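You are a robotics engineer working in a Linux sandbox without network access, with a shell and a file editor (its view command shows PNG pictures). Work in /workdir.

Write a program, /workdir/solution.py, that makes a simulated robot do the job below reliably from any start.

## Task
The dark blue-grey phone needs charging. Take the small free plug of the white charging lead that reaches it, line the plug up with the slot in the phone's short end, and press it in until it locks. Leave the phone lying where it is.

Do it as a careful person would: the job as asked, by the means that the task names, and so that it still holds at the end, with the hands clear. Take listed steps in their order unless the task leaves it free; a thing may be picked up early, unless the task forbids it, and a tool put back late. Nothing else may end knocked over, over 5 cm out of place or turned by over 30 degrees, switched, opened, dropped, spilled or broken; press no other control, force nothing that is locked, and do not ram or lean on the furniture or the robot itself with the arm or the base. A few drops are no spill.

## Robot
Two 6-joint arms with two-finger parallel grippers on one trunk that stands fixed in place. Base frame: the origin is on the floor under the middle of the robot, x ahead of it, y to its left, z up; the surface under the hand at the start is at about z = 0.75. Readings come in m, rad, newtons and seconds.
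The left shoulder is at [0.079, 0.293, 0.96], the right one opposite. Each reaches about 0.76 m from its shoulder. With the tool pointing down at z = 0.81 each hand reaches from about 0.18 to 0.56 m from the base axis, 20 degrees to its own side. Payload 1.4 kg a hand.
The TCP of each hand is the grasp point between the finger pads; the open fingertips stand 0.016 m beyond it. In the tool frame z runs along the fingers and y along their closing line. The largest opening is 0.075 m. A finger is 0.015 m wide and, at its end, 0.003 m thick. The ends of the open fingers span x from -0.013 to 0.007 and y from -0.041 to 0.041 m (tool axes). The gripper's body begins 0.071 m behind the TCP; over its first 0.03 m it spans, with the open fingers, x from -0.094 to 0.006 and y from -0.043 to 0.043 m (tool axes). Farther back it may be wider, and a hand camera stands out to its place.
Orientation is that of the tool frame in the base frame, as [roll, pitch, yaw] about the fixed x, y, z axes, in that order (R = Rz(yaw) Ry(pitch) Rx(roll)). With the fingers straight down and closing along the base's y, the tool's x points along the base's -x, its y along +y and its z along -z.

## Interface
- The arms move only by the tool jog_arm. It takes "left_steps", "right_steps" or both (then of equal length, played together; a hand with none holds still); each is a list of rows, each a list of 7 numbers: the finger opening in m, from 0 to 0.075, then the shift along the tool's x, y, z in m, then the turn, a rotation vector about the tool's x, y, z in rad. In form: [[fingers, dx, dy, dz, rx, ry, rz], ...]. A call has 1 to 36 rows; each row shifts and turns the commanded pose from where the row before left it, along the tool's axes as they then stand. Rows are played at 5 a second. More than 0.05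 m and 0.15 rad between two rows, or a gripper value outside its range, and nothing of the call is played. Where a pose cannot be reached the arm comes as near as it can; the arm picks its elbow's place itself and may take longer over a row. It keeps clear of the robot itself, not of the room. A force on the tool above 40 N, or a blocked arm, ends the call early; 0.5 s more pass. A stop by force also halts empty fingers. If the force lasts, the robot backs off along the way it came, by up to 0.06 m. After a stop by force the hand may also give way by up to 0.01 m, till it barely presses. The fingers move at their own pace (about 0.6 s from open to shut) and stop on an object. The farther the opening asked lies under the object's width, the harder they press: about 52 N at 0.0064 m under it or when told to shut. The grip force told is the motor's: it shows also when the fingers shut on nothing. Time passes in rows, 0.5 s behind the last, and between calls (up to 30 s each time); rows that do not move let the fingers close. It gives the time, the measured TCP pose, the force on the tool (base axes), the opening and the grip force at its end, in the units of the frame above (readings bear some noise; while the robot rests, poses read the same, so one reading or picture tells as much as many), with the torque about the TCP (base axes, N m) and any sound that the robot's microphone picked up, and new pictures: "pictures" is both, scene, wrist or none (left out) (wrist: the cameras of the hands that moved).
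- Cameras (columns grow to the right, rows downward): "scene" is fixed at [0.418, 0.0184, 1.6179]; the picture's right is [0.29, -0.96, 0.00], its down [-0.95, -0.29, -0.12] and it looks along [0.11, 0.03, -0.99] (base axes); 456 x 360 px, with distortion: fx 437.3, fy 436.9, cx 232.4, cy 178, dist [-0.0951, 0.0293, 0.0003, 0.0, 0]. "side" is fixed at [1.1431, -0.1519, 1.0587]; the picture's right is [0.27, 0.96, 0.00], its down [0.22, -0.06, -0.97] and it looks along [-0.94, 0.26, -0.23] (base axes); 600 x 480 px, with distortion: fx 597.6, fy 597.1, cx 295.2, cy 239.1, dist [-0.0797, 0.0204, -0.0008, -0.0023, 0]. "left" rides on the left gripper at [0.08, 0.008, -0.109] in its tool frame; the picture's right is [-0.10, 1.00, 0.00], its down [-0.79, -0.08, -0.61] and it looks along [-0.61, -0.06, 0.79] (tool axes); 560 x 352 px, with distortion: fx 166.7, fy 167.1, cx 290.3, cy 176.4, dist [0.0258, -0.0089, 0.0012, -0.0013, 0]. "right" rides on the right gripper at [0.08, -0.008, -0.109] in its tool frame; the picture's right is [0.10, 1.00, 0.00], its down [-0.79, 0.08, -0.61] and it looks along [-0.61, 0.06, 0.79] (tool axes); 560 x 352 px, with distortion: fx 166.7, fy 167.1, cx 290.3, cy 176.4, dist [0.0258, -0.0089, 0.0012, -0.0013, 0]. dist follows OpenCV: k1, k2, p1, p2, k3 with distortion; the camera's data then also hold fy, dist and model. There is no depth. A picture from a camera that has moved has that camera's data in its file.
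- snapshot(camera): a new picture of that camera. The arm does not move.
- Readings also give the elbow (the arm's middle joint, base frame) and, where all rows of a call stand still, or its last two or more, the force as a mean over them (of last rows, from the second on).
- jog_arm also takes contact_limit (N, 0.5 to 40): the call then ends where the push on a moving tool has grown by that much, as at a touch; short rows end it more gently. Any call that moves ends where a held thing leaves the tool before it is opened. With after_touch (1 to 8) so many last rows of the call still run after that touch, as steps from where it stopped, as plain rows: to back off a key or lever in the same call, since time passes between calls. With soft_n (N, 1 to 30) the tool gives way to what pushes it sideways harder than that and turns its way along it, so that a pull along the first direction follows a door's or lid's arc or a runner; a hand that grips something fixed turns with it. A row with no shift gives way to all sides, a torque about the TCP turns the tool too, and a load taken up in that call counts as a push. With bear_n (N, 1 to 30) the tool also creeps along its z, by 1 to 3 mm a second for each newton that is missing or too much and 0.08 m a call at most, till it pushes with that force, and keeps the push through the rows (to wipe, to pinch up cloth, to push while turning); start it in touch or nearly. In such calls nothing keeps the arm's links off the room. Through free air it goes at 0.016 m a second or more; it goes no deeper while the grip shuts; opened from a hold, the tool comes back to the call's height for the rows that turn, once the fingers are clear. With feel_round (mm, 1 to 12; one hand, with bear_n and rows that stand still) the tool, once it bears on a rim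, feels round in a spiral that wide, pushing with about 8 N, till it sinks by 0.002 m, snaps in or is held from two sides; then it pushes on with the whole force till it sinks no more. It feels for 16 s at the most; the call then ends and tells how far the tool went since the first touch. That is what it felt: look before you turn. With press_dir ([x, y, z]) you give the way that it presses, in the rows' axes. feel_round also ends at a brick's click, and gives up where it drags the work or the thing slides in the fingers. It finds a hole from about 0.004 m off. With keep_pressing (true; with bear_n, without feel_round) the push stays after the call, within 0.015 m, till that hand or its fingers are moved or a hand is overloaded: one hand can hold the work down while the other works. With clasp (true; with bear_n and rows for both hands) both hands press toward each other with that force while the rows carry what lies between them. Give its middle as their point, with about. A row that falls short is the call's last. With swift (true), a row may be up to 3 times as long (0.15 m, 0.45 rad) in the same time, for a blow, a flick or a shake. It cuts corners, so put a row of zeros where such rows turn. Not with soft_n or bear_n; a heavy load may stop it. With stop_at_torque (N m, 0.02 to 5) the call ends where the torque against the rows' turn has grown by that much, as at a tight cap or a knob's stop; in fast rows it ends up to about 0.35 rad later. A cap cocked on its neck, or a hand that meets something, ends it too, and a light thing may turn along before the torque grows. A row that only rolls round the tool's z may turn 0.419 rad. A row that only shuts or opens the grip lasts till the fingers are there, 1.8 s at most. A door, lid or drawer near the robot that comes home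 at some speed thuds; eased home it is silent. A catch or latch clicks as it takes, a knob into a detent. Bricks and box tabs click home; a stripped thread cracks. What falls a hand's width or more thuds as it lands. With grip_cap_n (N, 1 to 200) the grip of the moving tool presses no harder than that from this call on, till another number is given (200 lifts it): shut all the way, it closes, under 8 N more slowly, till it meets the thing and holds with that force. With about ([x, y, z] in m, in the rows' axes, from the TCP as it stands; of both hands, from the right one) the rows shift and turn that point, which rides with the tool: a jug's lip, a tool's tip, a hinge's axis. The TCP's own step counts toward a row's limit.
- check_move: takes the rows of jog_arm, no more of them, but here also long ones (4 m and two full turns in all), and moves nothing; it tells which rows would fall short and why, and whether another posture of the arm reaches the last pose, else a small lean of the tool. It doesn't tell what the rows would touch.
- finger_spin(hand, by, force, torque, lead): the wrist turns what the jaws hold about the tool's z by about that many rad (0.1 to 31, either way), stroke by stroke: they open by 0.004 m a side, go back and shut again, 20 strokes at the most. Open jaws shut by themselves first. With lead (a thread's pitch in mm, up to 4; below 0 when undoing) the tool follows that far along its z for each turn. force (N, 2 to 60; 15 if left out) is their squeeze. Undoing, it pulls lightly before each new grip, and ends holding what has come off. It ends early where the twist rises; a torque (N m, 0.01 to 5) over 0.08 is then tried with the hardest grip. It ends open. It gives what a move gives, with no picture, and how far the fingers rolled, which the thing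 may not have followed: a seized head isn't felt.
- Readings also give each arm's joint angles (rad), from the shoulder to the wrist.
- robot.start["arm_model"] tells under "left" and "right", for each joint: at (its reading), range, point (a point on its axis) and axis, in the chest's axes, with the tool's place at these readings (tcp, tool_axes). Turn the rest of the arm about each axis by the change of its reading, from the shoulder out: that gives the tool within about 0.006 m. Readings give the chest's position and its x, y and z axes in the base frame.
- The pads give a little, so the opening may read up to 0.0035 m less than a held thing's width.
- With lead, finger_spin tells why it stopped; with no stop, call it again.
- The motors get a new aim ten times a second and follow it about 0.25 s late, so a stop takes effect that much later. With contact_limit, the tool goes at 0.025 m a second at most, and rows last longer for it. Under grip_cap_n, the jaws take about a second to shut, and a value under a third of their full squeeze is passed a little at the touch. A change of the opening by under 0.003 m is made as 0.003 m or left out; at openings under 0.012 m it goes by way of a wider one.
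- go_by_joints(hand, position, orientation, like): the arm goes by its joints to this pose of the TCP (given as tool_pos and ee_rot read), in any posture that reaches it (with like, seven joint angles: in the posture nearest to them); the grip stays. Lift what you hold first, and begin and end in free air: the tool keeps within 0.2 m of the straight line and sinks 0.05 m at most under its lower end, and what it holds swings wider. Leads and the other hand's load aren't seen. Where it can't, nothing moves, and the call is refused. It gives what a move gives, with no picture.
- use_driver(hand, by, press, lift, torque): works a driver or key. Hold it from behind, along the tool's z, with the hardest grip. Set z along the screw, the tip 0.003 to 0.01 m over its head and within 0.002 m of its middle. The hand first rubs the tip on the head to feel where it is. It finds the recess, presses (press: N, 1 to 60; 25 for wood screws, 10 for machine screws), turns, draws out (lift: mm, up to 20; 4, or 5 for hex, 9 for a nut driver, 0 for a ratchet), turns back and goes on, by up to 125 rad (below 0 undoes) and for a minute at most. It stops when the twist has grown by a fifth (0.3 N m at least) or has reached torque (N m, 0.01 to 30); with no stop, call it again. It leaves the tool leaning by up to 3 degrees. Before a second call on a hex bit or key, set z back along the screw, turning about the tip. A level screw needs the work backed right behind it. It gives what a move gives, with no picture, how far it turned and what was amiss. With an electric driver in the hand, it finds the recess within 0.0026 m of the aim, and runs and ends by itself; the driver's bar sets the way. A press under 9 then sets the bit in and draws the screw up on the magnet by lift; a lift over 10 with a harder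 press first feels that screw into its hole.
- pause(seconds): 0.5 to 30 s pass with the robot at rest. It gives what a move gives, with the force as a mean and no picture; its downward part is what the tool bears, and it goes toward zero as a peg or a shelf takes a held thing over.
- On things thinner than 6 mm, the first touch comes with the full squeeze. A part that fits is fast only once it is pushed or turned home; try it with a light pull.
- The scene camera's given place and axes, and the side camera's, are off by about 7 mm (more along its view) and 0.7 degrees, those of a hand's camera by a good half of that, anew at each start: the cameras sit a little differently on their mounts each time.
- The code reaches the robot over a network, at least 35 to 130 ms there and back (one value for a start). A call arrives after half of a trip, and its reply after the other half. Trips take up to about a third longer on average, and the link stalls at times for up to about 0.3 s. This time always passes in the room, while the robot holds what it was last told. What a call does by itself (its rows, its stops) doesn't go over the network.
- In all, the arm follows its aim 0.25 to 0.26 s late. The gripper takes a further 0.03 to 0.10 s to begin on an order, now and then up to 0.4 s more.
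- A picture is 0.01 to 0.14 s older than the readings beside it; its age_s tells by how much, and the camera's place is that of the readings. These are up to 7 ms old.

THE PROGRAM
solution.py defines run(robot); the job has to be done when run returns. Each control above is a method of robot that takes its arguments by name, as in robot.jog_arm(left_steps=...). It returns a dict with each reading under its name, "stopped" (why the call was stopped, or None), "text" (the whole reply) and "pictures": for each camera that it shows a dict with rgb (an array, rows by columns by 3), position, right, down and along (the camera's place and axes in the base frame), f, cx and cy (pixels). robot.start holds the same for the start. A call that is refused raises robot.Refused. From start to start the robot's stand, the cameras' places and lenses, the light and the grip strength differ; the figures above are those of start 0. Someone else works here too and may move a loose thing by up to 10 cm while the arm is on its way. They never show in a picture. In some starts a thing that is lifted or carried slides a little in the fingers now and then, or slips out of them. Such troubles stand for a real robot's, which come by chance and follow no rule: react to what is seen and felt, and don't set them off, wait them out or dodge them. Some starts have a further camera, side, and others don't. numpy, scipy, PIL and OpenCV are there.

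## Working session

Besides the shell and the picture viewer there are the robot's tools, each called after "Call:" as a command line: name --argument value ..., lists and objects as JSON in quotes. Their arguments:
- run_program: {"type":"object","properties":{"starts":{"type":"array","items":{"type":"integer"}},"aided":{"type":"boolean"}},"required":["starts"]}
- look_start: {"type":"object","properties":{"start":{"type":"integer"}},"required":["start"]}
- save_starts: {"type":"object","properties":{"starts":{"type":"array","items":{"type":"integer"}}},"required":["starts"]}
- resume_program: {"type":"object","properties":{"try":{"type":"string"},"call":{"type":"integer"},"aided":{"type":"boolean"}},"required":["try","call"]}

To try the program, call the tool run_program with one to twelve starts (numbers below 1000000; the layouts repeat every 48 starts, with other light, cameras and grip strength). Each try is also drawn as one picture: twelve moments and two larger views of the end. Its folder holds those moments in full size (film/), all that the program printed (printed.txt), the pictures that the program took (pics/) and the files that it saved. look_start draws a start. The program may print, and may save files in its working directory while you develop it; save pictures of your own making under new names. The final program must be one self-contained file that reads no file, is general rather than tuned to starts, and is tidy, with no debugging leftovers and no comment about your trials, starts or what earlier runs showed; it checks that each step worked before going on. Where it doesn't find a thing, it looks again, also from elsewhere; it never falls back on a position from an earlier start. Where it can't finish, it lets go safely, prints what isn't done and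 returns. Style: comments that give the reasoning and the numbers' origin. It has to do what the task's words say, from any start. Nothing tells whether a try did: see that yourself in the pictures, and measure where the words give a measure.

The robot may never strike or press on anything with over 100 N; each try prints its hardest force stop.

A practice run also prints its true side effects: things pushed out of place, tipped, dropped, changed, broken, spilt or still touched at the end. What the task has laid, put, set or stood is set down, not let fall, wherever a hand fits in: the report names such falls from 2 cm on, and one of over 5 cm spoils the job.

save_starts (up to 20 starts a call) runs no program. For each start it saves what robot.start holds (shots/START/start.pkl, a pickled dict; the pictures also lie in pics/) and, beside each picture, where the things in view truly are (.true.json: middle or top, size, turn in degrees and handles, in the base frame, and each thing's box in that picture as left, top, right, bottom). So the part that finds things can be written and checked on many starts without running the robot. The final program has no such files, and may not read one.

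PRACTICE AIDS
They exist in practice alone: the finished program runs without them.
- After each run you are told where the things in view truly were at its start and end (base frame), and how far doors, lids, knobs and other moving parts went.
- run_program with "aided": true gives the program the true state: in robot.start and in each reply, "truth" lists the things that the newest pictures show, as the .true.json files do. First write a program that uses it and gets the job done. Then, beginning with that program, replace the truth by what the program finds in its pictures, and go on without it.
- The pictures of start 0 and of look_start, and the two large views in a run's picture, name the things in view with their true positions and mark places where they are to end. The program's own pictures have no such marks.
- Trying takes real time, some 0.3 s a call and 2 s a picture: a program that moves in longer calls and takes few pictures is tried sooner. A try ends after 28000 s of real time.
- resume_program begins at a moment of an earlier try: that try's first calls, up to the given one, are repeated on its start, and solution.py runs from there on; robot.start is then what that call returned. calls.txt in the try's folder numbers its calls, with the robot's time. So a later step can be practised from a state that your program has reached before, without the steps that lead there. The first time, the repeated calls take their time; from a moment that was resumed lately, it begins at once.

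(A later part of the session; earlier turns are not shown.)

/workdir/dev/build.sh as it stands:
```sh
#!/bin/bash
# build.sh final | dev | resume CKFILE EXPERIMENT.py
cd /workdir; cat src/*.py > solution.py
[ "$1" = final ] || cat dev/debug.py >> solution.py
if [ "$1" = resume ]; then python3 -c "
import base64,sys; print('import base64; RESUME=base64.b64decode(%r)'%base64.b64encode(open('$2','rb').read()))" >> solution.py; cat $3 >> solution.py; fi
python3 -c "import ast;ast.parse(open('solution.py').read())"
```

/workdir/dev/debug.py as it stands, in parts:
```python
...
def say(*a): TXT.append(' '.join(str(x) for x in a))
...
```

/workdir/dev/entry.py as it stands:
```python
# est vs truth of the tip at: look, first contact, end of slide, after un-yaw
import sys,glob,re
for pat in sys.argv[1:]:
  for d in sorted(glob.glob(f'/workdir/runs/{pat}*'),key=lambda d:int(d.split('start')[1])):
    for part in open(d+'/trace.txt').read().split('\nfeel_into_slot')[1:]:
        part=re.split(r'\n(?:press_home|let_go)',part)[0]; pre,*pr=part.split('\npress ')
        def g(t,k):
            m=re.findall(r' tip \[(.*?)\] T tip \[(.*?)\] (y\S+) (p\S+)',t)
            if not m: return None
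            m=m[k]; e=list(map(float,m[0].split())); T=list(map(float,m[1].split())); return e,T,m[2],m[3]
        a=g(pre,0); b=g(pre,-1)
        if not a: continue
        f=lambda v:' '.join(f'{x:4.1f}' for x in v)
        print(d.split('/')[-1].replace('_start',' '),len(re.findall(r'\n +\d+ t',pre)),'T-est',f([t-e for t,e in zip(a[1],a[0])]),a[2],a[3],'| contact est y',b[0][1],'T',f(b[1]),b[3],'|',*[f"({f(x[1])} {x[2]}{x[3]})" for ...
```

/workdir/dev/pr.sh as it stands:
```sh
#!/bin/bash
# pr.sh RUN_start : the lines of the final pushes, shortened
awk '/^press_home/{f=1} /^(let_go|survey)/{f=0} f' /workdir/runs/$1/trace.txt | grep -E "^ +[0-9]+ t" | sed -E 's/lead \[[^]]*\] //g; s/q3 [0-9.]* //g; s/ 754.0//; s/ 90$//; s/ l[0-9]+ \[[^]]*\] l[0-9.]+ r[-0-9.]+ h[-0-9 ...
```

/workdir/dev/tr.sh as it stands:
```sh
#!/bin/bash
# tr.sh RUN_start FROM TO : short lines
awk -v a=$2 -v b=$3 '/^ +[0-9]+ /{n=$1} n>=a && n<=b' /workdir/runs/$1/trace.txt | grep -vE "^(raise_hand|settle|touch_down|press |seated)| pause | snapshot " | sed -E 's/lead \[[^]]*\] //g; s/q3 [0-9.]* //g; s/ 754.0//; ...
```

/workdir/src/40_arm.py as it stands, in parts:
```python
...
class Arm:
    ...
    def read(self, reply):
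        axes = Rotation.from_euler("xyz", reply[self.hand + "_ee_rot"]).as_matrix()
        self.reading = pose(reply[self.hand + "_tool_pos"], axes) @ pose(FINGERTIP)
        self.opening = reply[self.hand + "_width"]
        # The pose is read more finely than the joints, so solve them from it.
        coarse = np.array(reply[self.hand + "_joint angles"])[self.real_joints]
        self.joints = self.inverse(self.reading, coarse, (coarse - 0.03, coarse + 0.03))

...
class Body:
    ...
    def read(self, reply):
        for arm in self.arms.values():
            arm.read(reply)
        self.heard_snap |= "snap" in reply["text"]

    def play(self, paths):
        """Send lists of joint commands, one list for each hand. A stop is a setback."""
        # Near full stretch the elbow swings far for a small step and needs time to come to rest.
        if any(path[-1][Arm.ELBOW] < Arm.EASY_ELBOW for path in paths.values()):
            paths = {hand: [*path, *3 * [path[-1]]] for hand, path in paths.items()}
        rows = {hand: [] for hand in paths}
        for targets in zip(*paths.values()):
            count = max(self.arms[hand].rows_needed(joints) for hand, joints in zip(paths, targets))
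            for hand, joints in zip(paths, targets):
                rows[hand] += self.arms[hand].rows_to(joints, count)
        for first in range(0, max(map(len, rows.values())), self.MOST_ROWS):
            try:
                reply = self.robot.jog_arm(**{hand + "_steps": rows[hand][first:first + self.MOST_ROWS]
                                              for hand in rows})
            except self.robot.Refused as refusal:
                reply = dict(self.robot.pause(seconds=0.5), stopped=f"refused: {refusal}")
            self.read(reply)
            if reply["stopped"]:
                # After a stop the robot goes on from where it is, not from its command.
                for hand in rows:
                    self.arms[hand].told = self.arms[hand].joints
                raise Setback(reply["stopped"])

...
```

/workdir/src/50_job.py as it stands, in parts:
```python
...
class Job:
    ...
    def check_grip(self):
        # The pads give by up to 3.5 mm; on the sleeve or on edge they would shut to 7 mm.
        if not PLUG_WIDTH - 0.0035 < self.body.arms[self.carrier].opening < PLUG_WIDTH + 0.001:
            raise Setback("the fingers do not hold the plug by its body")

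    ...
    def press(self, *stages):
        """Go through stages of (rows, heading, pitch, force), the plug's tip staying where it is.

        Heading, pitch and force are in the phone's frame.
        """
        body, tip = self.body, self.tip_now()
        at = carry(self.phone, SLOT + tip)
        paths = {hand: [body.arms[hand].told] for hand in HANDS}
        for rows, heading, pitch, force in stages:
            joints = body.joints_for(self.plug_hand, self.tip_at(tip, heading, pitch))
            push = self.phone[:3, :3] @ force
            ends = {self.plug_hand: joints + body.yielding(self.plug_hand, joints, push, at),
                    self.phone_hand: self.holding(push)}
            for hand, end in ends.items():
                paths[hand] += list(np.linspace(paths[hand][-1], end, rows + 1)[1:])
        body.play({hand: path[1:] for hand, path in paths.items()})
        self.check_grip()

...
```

```bash
cd /workdir; for s in 7 5 2 0 8 11; do echo $s; dev/pr.sh 038_start$s 250 | sed -E 's/ r[0-9]+ \[[^]]*\] l([0-9.]+) r[-0-9.]+ h[-0-9.]+/ R l\1/; s/ w[0-9.]+ tip \[[^]]*\]//; s/the commanded pose.*//; s/ L d([0-9]+) F\[[^]]*\]/ Ld\1/' | awk 'NR<=7 || /snap|STOP|meet/' ; done; python3 dev/entry.py 038
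```

```text
7
   62 t99 Ld84 R l43.6 d144 F[-0.9 -2.9 0.8] T tip [2.5 0.8 -0.2] y1 p0 ph [581.0 14.0 755.0] 1 90 STOP 13 (right hand): the arm was blocked; 
  104 t164 Ld76 R l51.0 d126 F[5.8 -19.5 0.2] T tip [3.5 -0.2 0.4] y1 p2 ph [580.0 11.0] 1
  105 t167 Ld77 R l52.4 d130 F[6.8 -20.4 0.8] T tip [3.5 -0.8 0.7] y-1 p3 ph [580.0 12.0] 1
  106 t170 Ld79 R l49.7 d141 F[-7.4 -22.8 -1.1] T tip [6.5 -0.8 -0.2] y-1 p0 ph [580.0 15.0] 1 90 heard: snap
  107 t173 Ld83 R l50.5 d9 F[-11.5 -3.6 2.4] T tip [5.5 -0.8 0.4] y-1 p2 ph [581.0 17.0] 1
5
   70 t119 Ld88 R l44.2 d146 F[1.4 -2.0 0.7] T tip [2.5 -1.0 -0.2] y0 p0 ph [579.0 65.0] 0 90 STOP 13 (right hand): the arm was blocked; 
  132 t219 Ld86 R l48.8 d140 F[-4.4 -2.2 -0.4] T tip [3.4 -0.6 -0.2] y-2 p0 ph [579.0 66.0 755.0] 2 90 STOP 13 (right hand): the arm was blocked; 
  174 t292 Ld84 R l48.7 d140 F[-4.3 -3.4 0.2] T tip [2.4 -1.0 -0.2] y0 p0 ph [577.0 67.0 755.0] 2 90 STOP 13 (right hand): the arm was blocked; 
  211 t356 Ld82 R l49.7 d137 F[-4.5 -3.8 -0.3] T tip [6.4 0.3 0.2] y0 p-2 ph [577.0 68.0] 3 90 heard: snap STOP 13 (right hand): the arm was blocked; 
2
   63 t112 Ld82 R l45.5 d134 F[2.1 -19.8 1.3] T tip [2.5 0.2 0.1] y-1 p1 ph [580.0 15.0] 1
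   64 t115 Ld83 R l47.3 d136 F[-12.9 -23.0 0.9] T tip [3.5 -0.1 0.4] y-2 p2 ph [580.0 15.0] 1
   65 t118 Ld88 R l38.9 d153 F[-4.5 -2.6 0.2] T tip [6.4 0.0 -0.6] y0 p-5 ph [580.0 16.0] 0 90 heard: snap STOP 11 (right hand): the arm was blocked; 
0
   64 t114 Ld81 R l46.5 d131 F[-4.6 -21.8 0.7] T tip [6.5 0.0 0.1] y0 p1 ph [579.0 65.0] 0 90 heard: snap
   65 t118 Ld74 R l44.5 d9 F[3.3 -1.0 -0.9] T tip [6.5 -1.3 -0.2] y-1 p0 ph [579.0 66.0] 0
8
   44 t71 Ld56 R l45.6 d118 F[2.0 -20.1 -0.8] T tip [-0.5 -2.3 0.4] y-1 p2 ph [479.0 14.0 755.0] 0
   45 t73 Ld57 R l48.3 d113 F[3.5 -18.5 2.1] T tip [-0.6 -2.6 1.2] y-2 p5 ph [479.0 14.0 755.0] 0 89
   46 t75 Ld57 R l42.1 d128 F[-4.4 -23.6 -2.2] T tip [-0.5 -2.6 0.5] y-2 p-1 ph [479.0 15.0] 0
   47 t77 Ld57 R l48.0 d114 F[2.6 -19.3 0.7] T tip [-0.6 -2.0 1.2] y0 p5 ph [479.0 15.0 755.0] 0 89
   48 t79 Ld58 R l42.7 d128 F[2.9 -23.4 -2.3] T tip [-0.5 -2.0 -0.5] y0 p-1 ph [479.0 16.0] 0
   49 t81 Ld58 R l49.1 d113 F[6.1 -19.1 1.3] T tip [-0.7 -0.9 1.5] y-5 p6 ph [479.0 16.0 755.0] 1 89
   50 t84 Ld58 R l41.8 d129 F[-4.7 -23.4 -0.4] T tip [0.5 -2.2 0.5] y-4 p-1 ph [479.0 16.0] 0
  117 t187 Ld55 R l43.6 d125 F[0.3 -22.6 -1.8] T tip [6.5 0.6 -0.1] y-1 p-3 ph [477.0 20.0] 2 90 heard: snap
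11
   41 t66 Ld72 R l45.6 d116 F[-2.2 -19.0 -0.4] T tip [1.5 0.0 0.7] y0 p3 ph [530.0 -36.0] 0
   42 t68 Ld72 R l47.8 d115 F[-1.7 -18.2 1.7] T tip [1.5 0.0 1.0] y0 p4 ph [530.0 -36.0 755.0] 0
   43 t70 Ld72 R l43.6 d125 F[-5.3 -20.5 -2.3] T tip [6.5 0.0 -0.2] y0 p0 ph [530.0 -36.0] 0 90 heard: snap
   44 t73 Ld83 R l43.0 d10 F[1.6 -0.4 2.0] T tip [5.5 -0.3 -0.2] y-1 p0 ph [530.0 -35.0] 0
038 0 8 T-est -4.0 -1.2 -0.5 y-10 p-4 | contact est y -3.5 T -1.8 -5.9 -1.1 p-3 | ( 0.2 -4.9  0.1 y-10p1) ( 0.2 -1.1 -0.2 y-11p0) ( 0.5 -0.6  0.2 y-2p-2) ( 1.5 -1.3 -0.5 y-1p-1)
038 2 5 T-est -1.8  0.3 -0.8 y-10 p-3 | contact est y -1.7 T -0.8 -2.6 -1.1 p-3 | ( 0.2 -2.6  0.4 y-11p2) ( 0.2  0.4 -0.2 y-11p0) ( 0.5 -0.0  0.5 y-2p-1) ( 1.5  0.2 -0.2 y-1p0)
038 5 6 T-est -1.7 -2.2 -1.8 y-10 p-2 | contact est y -3.2 T -0.8 -5.9 -1.8 p-2 | (-0.8 -4.9  0.4 y-10p2) ( 0.2 -0.9  0.1 y-10p1) ( 1.5  0.0 -0.2 y0p0) ( 1.5  0.0  0.1 y0p1)
038 7 7 T-est -3.8 -1.0  0.4 y-10 p-1 | contact est y -2.1 T -0.7 -2.0 -1.5 p-1 | ( 0.2 -2.3  0.7 y-10p3) ( 0.3 -0.3  0.4 y-10p2) ( 0.5 -0.7 -0.2 y1p0) ( 1.5  0.5  0.4 y0p2)
038 8 8 T-est  1.5 -1.9 -1.5 y-11 p-1 | contact est y -4.7 T -0.8 -8.1 -0.2 p0 | (-1.0 -4.8  1.2 y-12p5) ( 0.1 -1.9  0.7 y-12p3) (-0.5 -1.3  0.1 y-3p1) (-0.5 -1.0  0.4 y-2p2)
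038 8 8 T-est  0.7 -0.8 -2.2 y-11 p-3 | contact est y -3.7 T -0.9 -5.0 -1.8 p-2 | ( 0.1 -4.8  0.4 y-10p2) ( 1.2 -0.1  0.1 y-11p1) ( 1.4 -0.5 -0.5 y-2p-1) ( 1.4 -0.2  0.1 y-1p1)
038 11 8 T-est  3.4 -2.9 -1.0 y-10 p0 | contact est y -4.2 T -0.8 -8.1 -1.2 p0 | (-0.8 -7.9  1.2 y-10p5) ( 1.2  0.1  0.7 y-10p3) ( 1.5 -0.3  0.1 y-1p1) ( 1.5  0.0  0.4 y0p2)
```

```bash
cd /workdir; python3 - <<'E'
def sub(path,a,b,n=1):
    s=open(path).read(); assert s.count(a)>=1,(path,a); assert n==0 or s.count(a)==n,(path,a,s.count(a)); open(path,'w').write(s.replace(a,b))
A='src/40_arm.py'; J='src/50_job.py'
sub(A,'''    def play(self, paths):''','''    def play(self, paths, rest=True):''')
sub(A,"        if any(path[-1]","        if rest and any(path[-1]")
sub(J,"for hand, path in paths.items()})\n        self.check_grip()","for hand, path in paths.items()}, rest=False)\n        self.check_grip()")
sub(A,'''self.heard_snap |= "snap" in reply["text"]''','''self.heard_snap |= "snap" in str(reply.get("heard"))''')
E
cat > dev/x1.py <<'E'
def experiment(job):
    say('press_home')
    try:
        push=(22,0,0)
        job.press((8, 0, 2, push), (2, 0, 2, push))
        for f in (22,23,24,25):
            for pitch in (7, -3): job.press((8, 0, pitch, (f,0,0)))
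    except Setback as e: say(e)
E
dev/build.sh resume runs/038_start5/ck_069_press_home.pkl dev/x1.py
```

```text
(no output)
```

Call:
resume_program --try "038_start5" --call 69 --aided true

```text
start 5: the program ran to its end; ended at 120 s after 2 calls; force stops 0; side effects: phone is still touched; phone lead plug is still touched; picture: runs/039_start5/film.png
truly, at the start (base frame, m): phone lead plug middle [0.64, 0.13, 0.753], turned -90.0 degrees; phone middle [0.58, 0.063, 0.754], turned 180.0 degrees; ink pad middle [0.584, -0.398, 0.757], turned -94.0 degrees
truly, at the end (base frame, m): phone lead plug middle [0.58, -0.021, 0.754], turned 0.0 degrees; phone middle [0.579, 0.065, 0.754], turned -180.0 degrees; phone lead middle [0.874, -0.117, 0.755]; storage box lid middle [0.737, 0.416, 0.827], turned to 182.3 degrees (shut 0.0, open 182.0); ink pad middle [0.584, -0.398, 0.757], turned -94.0 degrees; ink pad lid middle [0.66, -0.403, 0.753], turned to 179.5 degrees (shut 0.0, open 180.0); rubber stamp middle [0.8, -0.38, 0.789], turned -82.0 degrees
truly, parts that move: ink pad lid turns from 0 (shut) to 180 (open) degrees: 179.5 at the start, 179.5 to 179.5 on the way, 179.5 at the end; storage box lid turns from 0 (shut) to 182 (open) degrees: 182.3 at the start, 182.3 to 182.3 on the way, 182.3 at the end
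```

```bash
cd /workdir; d=$(ls runs | tail -1); echo $d; dev/pr.sh $d 330 | sed -E 's/ w[0-9.]+ tip \[[^]]*\]//'; grep -E "^ +(69|70) t" runs/$d/trace.txt | grep -oE "lead \[[^]]*\] d[0-9]+ q3 [0-9.]+"
```

```text
039_start5
   70 t118 L d83 F[3.7 14.1 12.6] r10 [-78.5 6.1 5.1] l46.5 r-1.1 h0.9 d137 F[0.3 -22.1 -0.4] T tip [2.5 0.0 0.4] y0 p2 ph [580.0 65.0] 0
   71 t120 L d89 F[8.6 1.0 2.5] r8 [-86.6 2.8 2.5] l45.8 r-1.1 h-0.4 d145 F[1.3 -0.4 -0.7] T tip [3.5 -1.0 0.4] y0 p2 ph [579.0 65.0] 0 90 STOP 8 (right hand): the arm was blocked (hand on something outside); the commanded pose is now the measured one
lead [  94   86   21  -27 -115    5] d83 q3 0.65
lead [ 133    1  -59 -120 -310    6] d137 q3 0.59
```

```bash
cd /workdir
cat > dev/x1.py <<'E'
def experiment(job):
    say('press_home')
    try:
        job.press((6, 0, 2, (12,0,0)))
        for f in (13,15,16,17,18,19,20):
            if not job.body.heard_snap: job.press((4, 0, 5, (f,0,0)),(4,1,2,(f,0,0)),(4, 0, -2, (f,0,0)),(4,-1,2,(f,0,0)))
    except Setback as e: say(e)
E
dev/build.sh resume runs/038_start5/ck_069_press_home.pkl dev/x1.py
```

```text
(no output)
```

Call:
resume_program --try "038_start5" --call 69 --aided true

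```text
start 5: the program ran to its end; ended at 128 s after 4 calls; force stops 0; side effects: phone is still touched; phone lead plug is still touched; picture: runs/040_start5/film.png
truly, at the start (base frame, m): phone lead plug middle [0.64, 0.13, 0.753], turned -90.0 degrees; phone middle [0.58, 0.063, 0.754], turned 180.0 degrees; ink pad middle [0.584, -0.398, 0.757], turned -94.0 degrees
truly, at the end (base frame, m): phone lead plug middle [0.58, -0.018, 0.754], turned -1.0 degrees; phone middle [0.58, 0.065, 0.754], turned -180.0 degrees; phone lead middle [0.874, -0.116, 0.755]; storage box lid middle [0.737, 0.416, 0.827], turned to 182.3 degrees (shut 0.0, open 182.0); ink pad middle [0.584, -0.398, 0.757], turned -94.0 degrees; ink pad lid middle [0.66, -0.403, 0.753], turned to 179.5 degrees (shut 0.0, open 180.0); rubber stamp middle [0.8, -0.38, 0.789], turned -82.0 degrees
truly, parts that move: storage box lid turns from 0 (shut) to 182 (open) degrees: 182.3 at the start, 182.3 to 182.3 on the way, 182.3 at the end; ink pad lid turns from 0 (shut) to 180 (open) degrees: 179.5 at the start, 179.5 to 179.5 on the way, 179.5 at the end
```

```bash
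cd /workdir; d=$(ls runs | tail -1); echo $d; dev/pr.sh $d 330 | sed -E 's/ w[0-9.]+ tip \[[^]]*\]//'; dev/tr.sh 038_start8 32 43 | sed -E 's/ w[0-9.]+ / /'
```

```text
040_start5
   70 t117 L d68 F[6.4 8.1 12.8] r6 [-83.9 4.8 4.4] l45.9 r-0.9 h0.2 d77 F[12.0 -7.7 -1.3] T tip [1.5 -1.0 0.4] y0 p2 ph [579.0 65.0] 0
   71 t121 L d68 F[3.0 8.8 12.5] r16 [-82.1 4.9 5.0] l45.5 r-0.6 h-0.8 d84 F[10.4 -10.2 0.2] T tip [2.5 -0.3 0.1] y-1 p1 ph [580.0 65.0] 0
   72 t125 L d71 F[-6.8 10.6 12.2] r16 [-80.9 5.4 5.2] l45.2 r-0.2 h-0.7 d98 F[10.0 -12.0 -1.0] T tip [3.5 -0.3 0.1] y-1 p1 ph [580.0 65.0] 0
   73 t128 L d72 F[-1.8 11.5 13.4] r16 [-76.7 5.0 5.2] l45.6 r-0.5 h-0.4 d102 F[9.1 -11.8 -0.7] T tip [6.5 -0.3 0.1] y-1 p1 ph [580.0 65.0] 0 90 heard: snap
   32 t52 r1 [-97.9 -1.1 1.6] l42.2 r-1.1 h-10.0 d20 F[0.8 -0.5 5.6] tip [-3.9 -4.8 1.0] T tip [-1.8 -8.1 -0.2] y-11 p0 ph [479.0 12.0] 0
   33 t53 r1 [-97.8 -0.9 1.5] l42.2 r-0.9 h-10.4 d24 F[-3.8 -2.3 5.3] tip [-3.8 -4.7 0.9] T tip [-1.8 -8.1 -0.2] y-11 p0 ph [479.0 12.0] 0
   34 t54 r1 [-95.9 -1.1 1.6] l41.6 r-0.2 h-10.6 d17 F[-5.2 -2.8 2.7] tip [-1.8 -5.0 0.8] T tip [-0.8 -8.1 -0.2] y-11 p0 ph [479.0 12.0] 0
   35 t54 r1 [-95.6 -0.9 1.7] l41.7 r-0.3 h-10.5 d18 F[-2.5 -2.9 3.7] tip [-1.6 -4.8 0.9] T tip [-0.8 -8.1 -0.2] y-11 p0 ph [479.0 12.0] 0
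   36 t55 r1 [-95.6 -0.8 1.8] l41.7 r-0.2 h-10.6 d21 F[-0.7 -3.6 4.2] tip [-1.6 -4.7 1.1] T tip [-0.8 -8.1 -0.2] y-11 p0 ph [479.0 12.0] 0
   37 t57 L F[2.0 3.9 10.9] r5 [-94.3 -0.5 2.4] l41.8 r-0.2 h-9.7 d31 F[2.1 -6.9 1.3] tip [-0.2 -4.1 1.6] T tip [-0.9 -5.6 -0.2] y-11 p0 ph [480.0 13.0] 1
   38 t59 L F[1.4 4.0 12.3] r9 [-94.0 -0.5 1.7] l46.9 r0.0 h-9.8 d31 F[-0.1 -7.3 3.0] tip [-0.3 -4.1 2.9] T tip [-1.0 -4.8 1.2] y-12 p5 ph [480.0 13.0 755.0] 1
   39 t61 L F[-5.5 3.5 11.6] r5 [-93.4 3.4 2.1] l44.6 r0.7 h-9.6 d30 F[3.1 -3.5 0.4] tip [0.5 -0.2 2.4] T tip [0.2 -1.6 0.4] y-11 p2 ph [480.0 13.0 755.0] 1
   40 t62 L F[-1.0 2.0 12.6] r5 [-93.5 4.7 1.8] l45.0 r0.2 h-9.7 d43 F[7.9 -3.8 0.3] tip [0.4 1.2 2.3] T tip [0.1 -1.9 0.7] y-12 p3 ph [480.0 13.0 755.0] 1
   41 t64 L F[-2.1 3.2 12.3] r5 [-93.6 6.4 1.8] l44.6 r0.3 h-9.8 d57 F[7.1 -2.8 0.7] tip [0.3 2.8 2.1] T tip [0.1 -1.9 0.7] y-12 p3 ph [479.0 13.0 755.0] 1
   42 t66 L F[-1.7 3.7 12.2] r7 [-93.6 2.4 2.6] l43.4 r-0.2 h-0.6 d51 F[0.4 -6.2 0.7] tip [0.7 2.2 2.5] T tip [-0.5 -1.3 0.1] y-3 p1 ph [479.0 13.0 755.0] 1
   43 t68 L F[3.0 5.4 15.9] r8 [-92.5 0.6 2.9] l45.0 r-0.6 h0.3 d55 F[-8.1 -10.0 -1.0] tip [1.7 0.8 3.4] T tip [-0.5 -1.0 0.4] y-2 p2 ph [479.0 13.0 755.0] 1
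press_home
```

```bash
cd /workdir; ls; wc -l src/*.py; cat dev/build.sh
```

```text
dev
pics
runs
shots
solution.py
src
start0
view
   76 src/10_head.py
  278 src/20_vision.py
  141 src/30_world.py
  245 src/40_arm.py
  350 src/50_job.py
 1090 total
#!/bin/bash
# build.sh final | dev | resume CKFILE EXPERIMENT.py
cd /workdir; cat src/*.py > solution.py
[ "$1" = final ] || cat dev/debug.py >> solution.py
if [ "$1" = resume ]; then python3 -c "
import base64,sys; print('import base64; RESUME=base64.b64decode(%r)'%base64.b64encode(open('$2','rb').read()))" >> solution.py; cat $3 >> solution.py; fi
python3 -c "import ast;ast.parse(open('solution.py').read())"
```

```bash
cd /workdir; cat src/50_job.py
```

```text
# ---------------------------------------------------------------- the job

# The lean of the tool, in degrees. More lean gives more reach, but from about 50
# on the hand's camera touches the table.
LEAN = 44.0
# The fingers take the plug this far behind its tip: on the body, and far enough
# back to stay clear of the phone when the plug is home.
GRIP_BEHIND_TIP = 0.0205
# Where the phone is held, from its middle towards the camera end: on the last of
# the straight sides, past the buttons and as far as can be from the other hand.
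HOLD_AT = 0.054
# The height at which hand and camera clear the phone, and a slip of the plug is harmless.
CARRY_HEIGHT = 0.035
# The plug meets the slot turned by this many degrees, corner first.
SLANT = 10.0
# The plug's catch gives at about 19 N.
PUSH = 22.0
ATTEMPTS = 8


class Job:
    def __init__(self, robot):
        self.world = World()
        self.body = Body(robot, self.world)
        self.plug_hand = self.phone_hand = None
        # Which hand holds the plug, and the pose of the plug's tip in that hand.
        self.carrier = self.tip_in_hand = None
        # The joint angles at which the phone is held.
        self.hold = None

    # -------- poses

    @property
    def phone(self):
        return self.world.frame("phone")

    @property
    def near_side(self):
        """1 if the phone's y axis points towards the robot, else -1."""
        return -np.sign(self.phone[0, 1])

    def grip_pose(self, hand, height=0.0):
        """Where a hand takes the plug as it lies now, or a pose above that."""
        lean = LEAN
        if hand == self.plug_hand:
            # Lean with the plug's nose, so that the plug is level at the usual lean.
            lean += np.clip(np.degrees(self.world.part("plug")[3]), -2, 4)
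        place = [PLUG_TIP[0] - GRIP_BEHIND_TIP, 0, self.world.plug_floor - TABLE + height]
        return hand_pose(self.world.level_frame("plug"), place, lean)

    def hold_pose(self, height=0.0, aside=0.0):
        return hand_pose(self.phone, [HOLD_AT, aside, height], LEAN, 180)

    def tip_at(self, offset, heading=0.0, pitch=0.0):
        """The pose of the carrying hand that puts the plug's tip so far from the slot."""
        axes = Rotation.from_euler("yz", [-pitch, heading], degrees=True).as_matrix()
        return self.phone @ pose(SLOT + offset, axes) @ inv(self.tip_in_hand)

    def tip_now(self):
        """The carried plug's tip as seen from the slot, in the phone's axes."""
        return (inv(self.phone) @ self.body.where(self.carrier) @ self.tip_in_hand)[:3, 3] - SLOT

    def waiting_pose(self):
        """Where the plug is carried to: before the slot, or to a spot that both arms reach."""
        side = self.near_side
        if self.carrier == self.plug_hand:
            return self.tip_at([-0.025, 0, CARRY_HEIGHT - SLOT[2]], -SLANT * side)
        return hand_pose(self.phone, [-0.05, 0.08 * side, CARRY_HEIGHT], LEAN, -75 * side)

    # -------- looking

    def raise_hand(self, hand, height=0.06):
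        goal = self.body.where(hand)
        if goal[2, 3] < TABLE + 0.7 * height:
            goal[2, 3] = TABLE + height
            self.body.travel({hand: goal}, 0.06)

    def park(self, spread=0.0):
        """Take the hands up and out to the sides, clear of the work and of the scene camera's view."""
        goals = {}
        for hand, side in zip(HANDS, (1, -1)):
            self.raise_hand(hand)
            place = [0.34, side * (0.27 + spread), TABLE + 0.17]
            goals[hand] = hand_pose(np.eye(4), place, 25, -15 * side)
        self.body.travel(goals)

    def survey(self):
        """Find phone and plug from above, and share out the work between the hands."""
        for spread in (0.0, 0.07):
            self.park(spread)
            view = self.body.view("scene")
            if self.world.survey_phone(view) and self.world.survey_plug(view):
                break
        else:
            raise Setback("the phone or the plug is not to be seen")
        at_slot = hand_pose(self.phone, SLOT - [GRIP_BEHIND_TIP, 0, 0], LEAN)
        self.plug_hand, self.phone_hand = sorted(
            HANDS, key=lambda hand: self.body.arms[hand].shortfall(at_slot))

    def hover_over_plug(self, hand):
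        """Two looks from different heights, which also tell how the plug is tipped."""
        body, plug = self.body, self.world.level_frame("plug")
        # The first is steep, where the phone's back mirrors least, and from so far
        # back that all the phone shows: the picture begins 5.5 cm behind the fingertips.
        corners = carry(inv(plug) @ self.phone, PHONE_CORNERS)
        back = np.clip(-corners[:, 0].min() - 0.055, 0, 0.07)
        body.arms[hand].told_opening = WIDE_OPEN
        body.travel({hand: body.arms[hand].eased(hand_pose(plug, [-back, 0, 0.07], 28))})
        body.look(hand, "plug")
        body.arms[hand].told_opening = 0.036
        body.travel({hand: self.grip_pose(hand, 0.05)}, 0.08)
        body.look(hand, "plug")

    # -------- the plug

    def grip_plug(self, hand):
        body = self.body
        body.travel({hand: self.grip_pose(hand, 0.012)}, 0.04)
        body.settle(hand, self.grip_pose(hand, 0.010), [0.002, 0.003, 0.005], 2)
        height = min(body.touch_down(hand, self.grip_pose(hand)) - 0.001, 0.002)
        body.settle(hand, self.grip_pose(hand, height), [0.0015, 0.003, 0.0025], 4)
        body.set_fingers(hand, 0.0)
        # The fingers centre the plug and turn it their way; the rest stays as it lay.
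        tip = inv(body.where(hand)) @ self.world.frame("plug") @ pose(PLUG_TIP)
        ahead = tip[:3, 0] * [1, 0, 1] / norm(tip[[0, 2], 0])
        axes = np.c_[ahead, [0, 1, 0], np.cross(ahead, [0, 1, 0])]
        self.carrier, self.tip_in_hand = hand, pose(tip[:3, 3] * [1, 0, 1], axes)
        self.check_grip()

    def check_grip(self):
        # The pads give by up to 3.5 mm; on the sleeve or on edge they would shut to 7 mm.
        if not PLUG_WIDTH - 0.0035 < self.body.arms[self.carrier].opening < PLUG_WIDTH + 0.001:
            raise Setback("the fingers do not hold the plug by its body")

    def carry_plug(self):
        body, hand = self.body, self.carrier
        if self.world.plug_depth() > -0.003:
            # The tip may still be in the mouth of the slot.
            body.travel({hand: self.tip_at([-0.012, 0, 0.001])}, 0.02)
        self.raise_hand(hand, CARRY_HEIGHT + self.world.plug_floor - TABLE)
        self.check_grip()
        body.travel({hand: self.waiting_pose()}, 0.08)
        self.check_grip()

    def lay_plug(self):
        """Set the plug down under the hand, and let go of it."""
        body, hand = self.body, self.carrier
        goal = body.where(hand)
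        if goal[2, 3] > TABLE + 0.015:
            goal[2, 3] = TABLE + 0.012
            body.travel({hand: goal}, 0.04)
        goal[2, 3] = TABLE - 0.002
        body.touch_down(hand, goal)
        self.let_go_of_plug()

    def let_go_of_plug(self):
        hand = self.carrier
        self.body.relax(hand)
        self.body.set_fingers(hand, 0.036)
        self.carrier = None
        self.raise_hand(hand, 0.05)

    # -------- the phone

    def hold_phone(self):
        """Take the phone by its sides at the camera end, and press it on the table."""
        body, hand = self.body, self.phone_hand
        arm, aside = body.arms[hand], 0.0
        arm.told_opening = WIDE_OPEN
        body.travel({hand: arm.eased(self.hold_pose(0.07))})
        body.look(hand, "phone")
        for _ in range(4):
            body.travel({hand: self.hold_pose(0.03, aside)}, 0.06)
            body.look(hand, "phone")
            # The open fingers clear the phone by only 1.5 mm a side.
            body.travel({hand: self.hold_pose(0.016, aside)}, 0.04)
            body.settle(hand, self.hold_pose(0.014, aside), [0.003, 0.0006, 0.003])
            body.touch_down(hand, self.hold_pose(0, aside))
            landed = (inv(self.phone) @ body.where(hand))[:3, 3]
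            if landed[2] < PHONE_HEIGHT / 2:
                break
            # A finger stands on the phone's rim: aim off against the drift next time.
            aside = np.clip(aside - landed[1], -0.003, 0.003)
        opening = body.set_fingers(hand, 0.0)
        self.hold = arm.joints
        if abs(opening - PHONE_WIDTH + 0.001) > 0.003:
            raise Setback("the fingers do not hold the phone by its sides")
        body.play({hand: np.linspace(arm.told, self.holding(np.zeros(3)), 7)[1:]})
        # The grip has shifted the phone a little.
        self.world.doubt("phone", [0.002, 0.002, 0.02])

    def holding(self, push):
        """The command with which the phone is held against a push at its slot.

        The arms are far too soft to stand against a push unaided. The hand bears on
        the table with 13 N, whose friction takes a good part; it answers the rest.
        """
        body, hand = self.body, self.phone_hand
        answer, slot = -0.68 * push * [1, 1, 0], carry(self.phone, SLOT)
        return (self.hold + body.yielding(hand, self.hold, -13 * UP)
                + body.yielding(hand, self.hold, answer, slot))

    def let_go_of_phone(self):
        hand = self.phone_hand
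        self.body.relax(hand)
        self.body.set_fingers(hand, WIDE_OPEN)
        self.hold = None
        self.raise_hand(hand)

    # -------- plugging in

    def press(self, *stages):
        """Go through stages of (rows, heading, pitch, force), the plug's tip staying where it is.

        Heading, pitch and force are in the phone's frame.
        """
        body, tip = self.body, self.tip_now()
        at = carry(self.phone, SLOT + tip)
        paths = {hand: [body.arms[hand].told] for hand in HANDS}
        for rows, heading, pitch, force in stages:
            joints = body.joints_for(self.plug_hand, self.tip_at(tip, heading, pitch))
            push = self.phone[:3, :3] @ force
            ends = {self.plug_hand: joints + body.yielding(self.plug_hand, joints, push, at),
                    self.phone_hand: self.holding(push)}
            for hand, end in ends.items():
                paths[hand] += list(np.linspace(paths[hand][-1], end, rows + 1)[1:])
        body.play({hand: path[1:] for hand, path in paths.items()}, rest=False)
        self.check_grip()

    def feel_into_slot(self):
        """Hook a corner of the tip into the slot, then swing the plug straight.

        The slot leaves a straight tip under 0.5 mm of play, finer than these arms
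        can aim. A corner drops in from anywhere along the slot.
        """
        body, hand, side = self.body, self.plug_hand, self.near_side
        slant, aside = -SLANT * side, -0.0015 * side
        body.look(hand, "phone")
        body.travel({hand: self.tip_at([-0.007, aside, 0.009], slant, -2)}, 0.04)
        height = min(body.touch_down(hand, self.tip_at([-0.007, aside, -0.001], slant, -2)), 0.003)
        for gap in (0.004, -0.001):
            goal = self.tip_at([-gap, aside, height - 0.002], slant, -2)
            body.settle(hand, goal, [0.002, 0.0012, 0.003], 3)
        # With the fingertips on the table, pitching takes the tip across the slot's height.
        self.press((2, slant, -2, (3, 0, -3)), (3, slant, -2, (7, 0, -3)))
        self.press((6, slant, 5, (7, 0, -3)), (3, slant, 2, (7, 0, -3)))
        # Slide the corner to the slot's end, nodding to break the friction: the whole
        # tip is then before the slot.
        for sideways in (2, 4, 6):
            force = (5, sideways * side, 0)
            self.press((2, slant, -1, force), (3, slant, 2, force))
        # The arms' give alone moves the reading by up to 7 mm here.
        if abs(self.tip_now()[1]) > 0.011:
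            raise Setback("the plug slid past the slot")
        force = (7, 4 * side, 0)
        self.press((3, slant / 2, 1, force), (4, 0, 1, force))
        self.press((2, 0, -1, force), (3, 0, 3, force), (3, 0, 1, (10, 0, 0)))

    def press_home(self):
        """Push until the plug snaps in.

        It wedges half way unless it is straight to about a degree, which is finer than
        it can be aimed. So it is rocked through all directions near straight, under a
        steady push, and goes deeper each time it passes the right one.
        """
        self.body.heard_snap = False
        push = (PUSH, 0, 0)
        self.press((8, 0, 2, push), (2, 0, 2, push))
        for heading in (0, 2, -2, 4, -4, 1, -1):
            for pitch in (7, -3):
                if not self.body.heard_snap:
                    self.press((8, heading, pitch, push))
        self.press((3, 0, 2, push), (8, 0, 2, (0, 0, 0)))

    def seated(self):
        """Whether the plug lies home, by the newest look and by ear."""
        depth = self.world.plug_depth()
        # The catch begins about half way in, and the pictures tell depth to about 1 mm.
        return depth > (METAL_LENGTH / 2 if self.body.heard_snap else METAL_LENGTH - 0.0012)

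    def attempt(self):
        """Take the job from however things lie to its end."""
        self.survey()
        if self.body.arms[self.plug_hand].shortfall(self.grip_pose(self.plug_hand)) > max(
                0.001, self.body.arms[self.phone_hand].shortfall(self.grip_pose(self.phone_hand))):
            self.hover_over_plug(self.phone_hand)
            self.grip_plug(self.phone_hand)
            self.carry_plug()
            self.lay_plug()
            self.survey()
        hand = self.plug_hand
        self.hover_over_plug(hand)
        if self.seated():
            return
        if self.world.plug_depth() > 0.0015:
            # It sticks in the slot, which has lined it up: grip it afresh and press on.
            self.hold_phone()
            self.world.doubt("plug", [0.002, 0.002, 0.02, 0.0])
            self.body.look(hand, "plug")
            self.grip_plug(hand)
        else:
            self.grip_plug(hand)
            self.carry_plug()
            self.hold_phone()
            self.feel_into_slot()
        self.press_home()
        self.let_go_of_plug()
        self.let_go_of_phone()
        if not self.body.heard_snap:
            raise Setback("the plug has not locked")
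        self.survey()
        if not self.seated():
            raise Setback("the plug is not in the slot")

    def let_go(self):
        """After a setback: set the plug down, release the phone, and doubt the hands' errors."""
        if self.carrier:
            in_air = self.body.where(self.carrier)[2, 3] > TABLE + 0.02
            if in_air and self.body.arms[self.carrier].opening > 0.002:
                self.body.travel({self.carrier: self.waiting_pose()}, 0.08)
                self.lay_plug()
            else:
                self.let_go_of_plug()
        if self.hold is not None:
            self.let_go_of_phone()
        for hand in HANDS:
            self.raise_hand(hand)
            self.world.restart(hand, 0.0)


def run(robot):
    job, trouble = Job(robot), None
    for _ in range(ATTEMPTS):
        try:
            if trouble:
                job.let_go()
            job.attempt()
            trouble = None
            break
        except Setback as setback:
            trouble = str(setback)
            print("Setback:", trouble)
    for _ in range(3):
        try:
            job.let_go()
            job.park()
            break
        except Setback as setback:
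            print("Setback while clearing the hands:", setback)
    print(f"Not done: the plug is not locked in the phone ({trouble})." if trouble else "Plugged in.")
```

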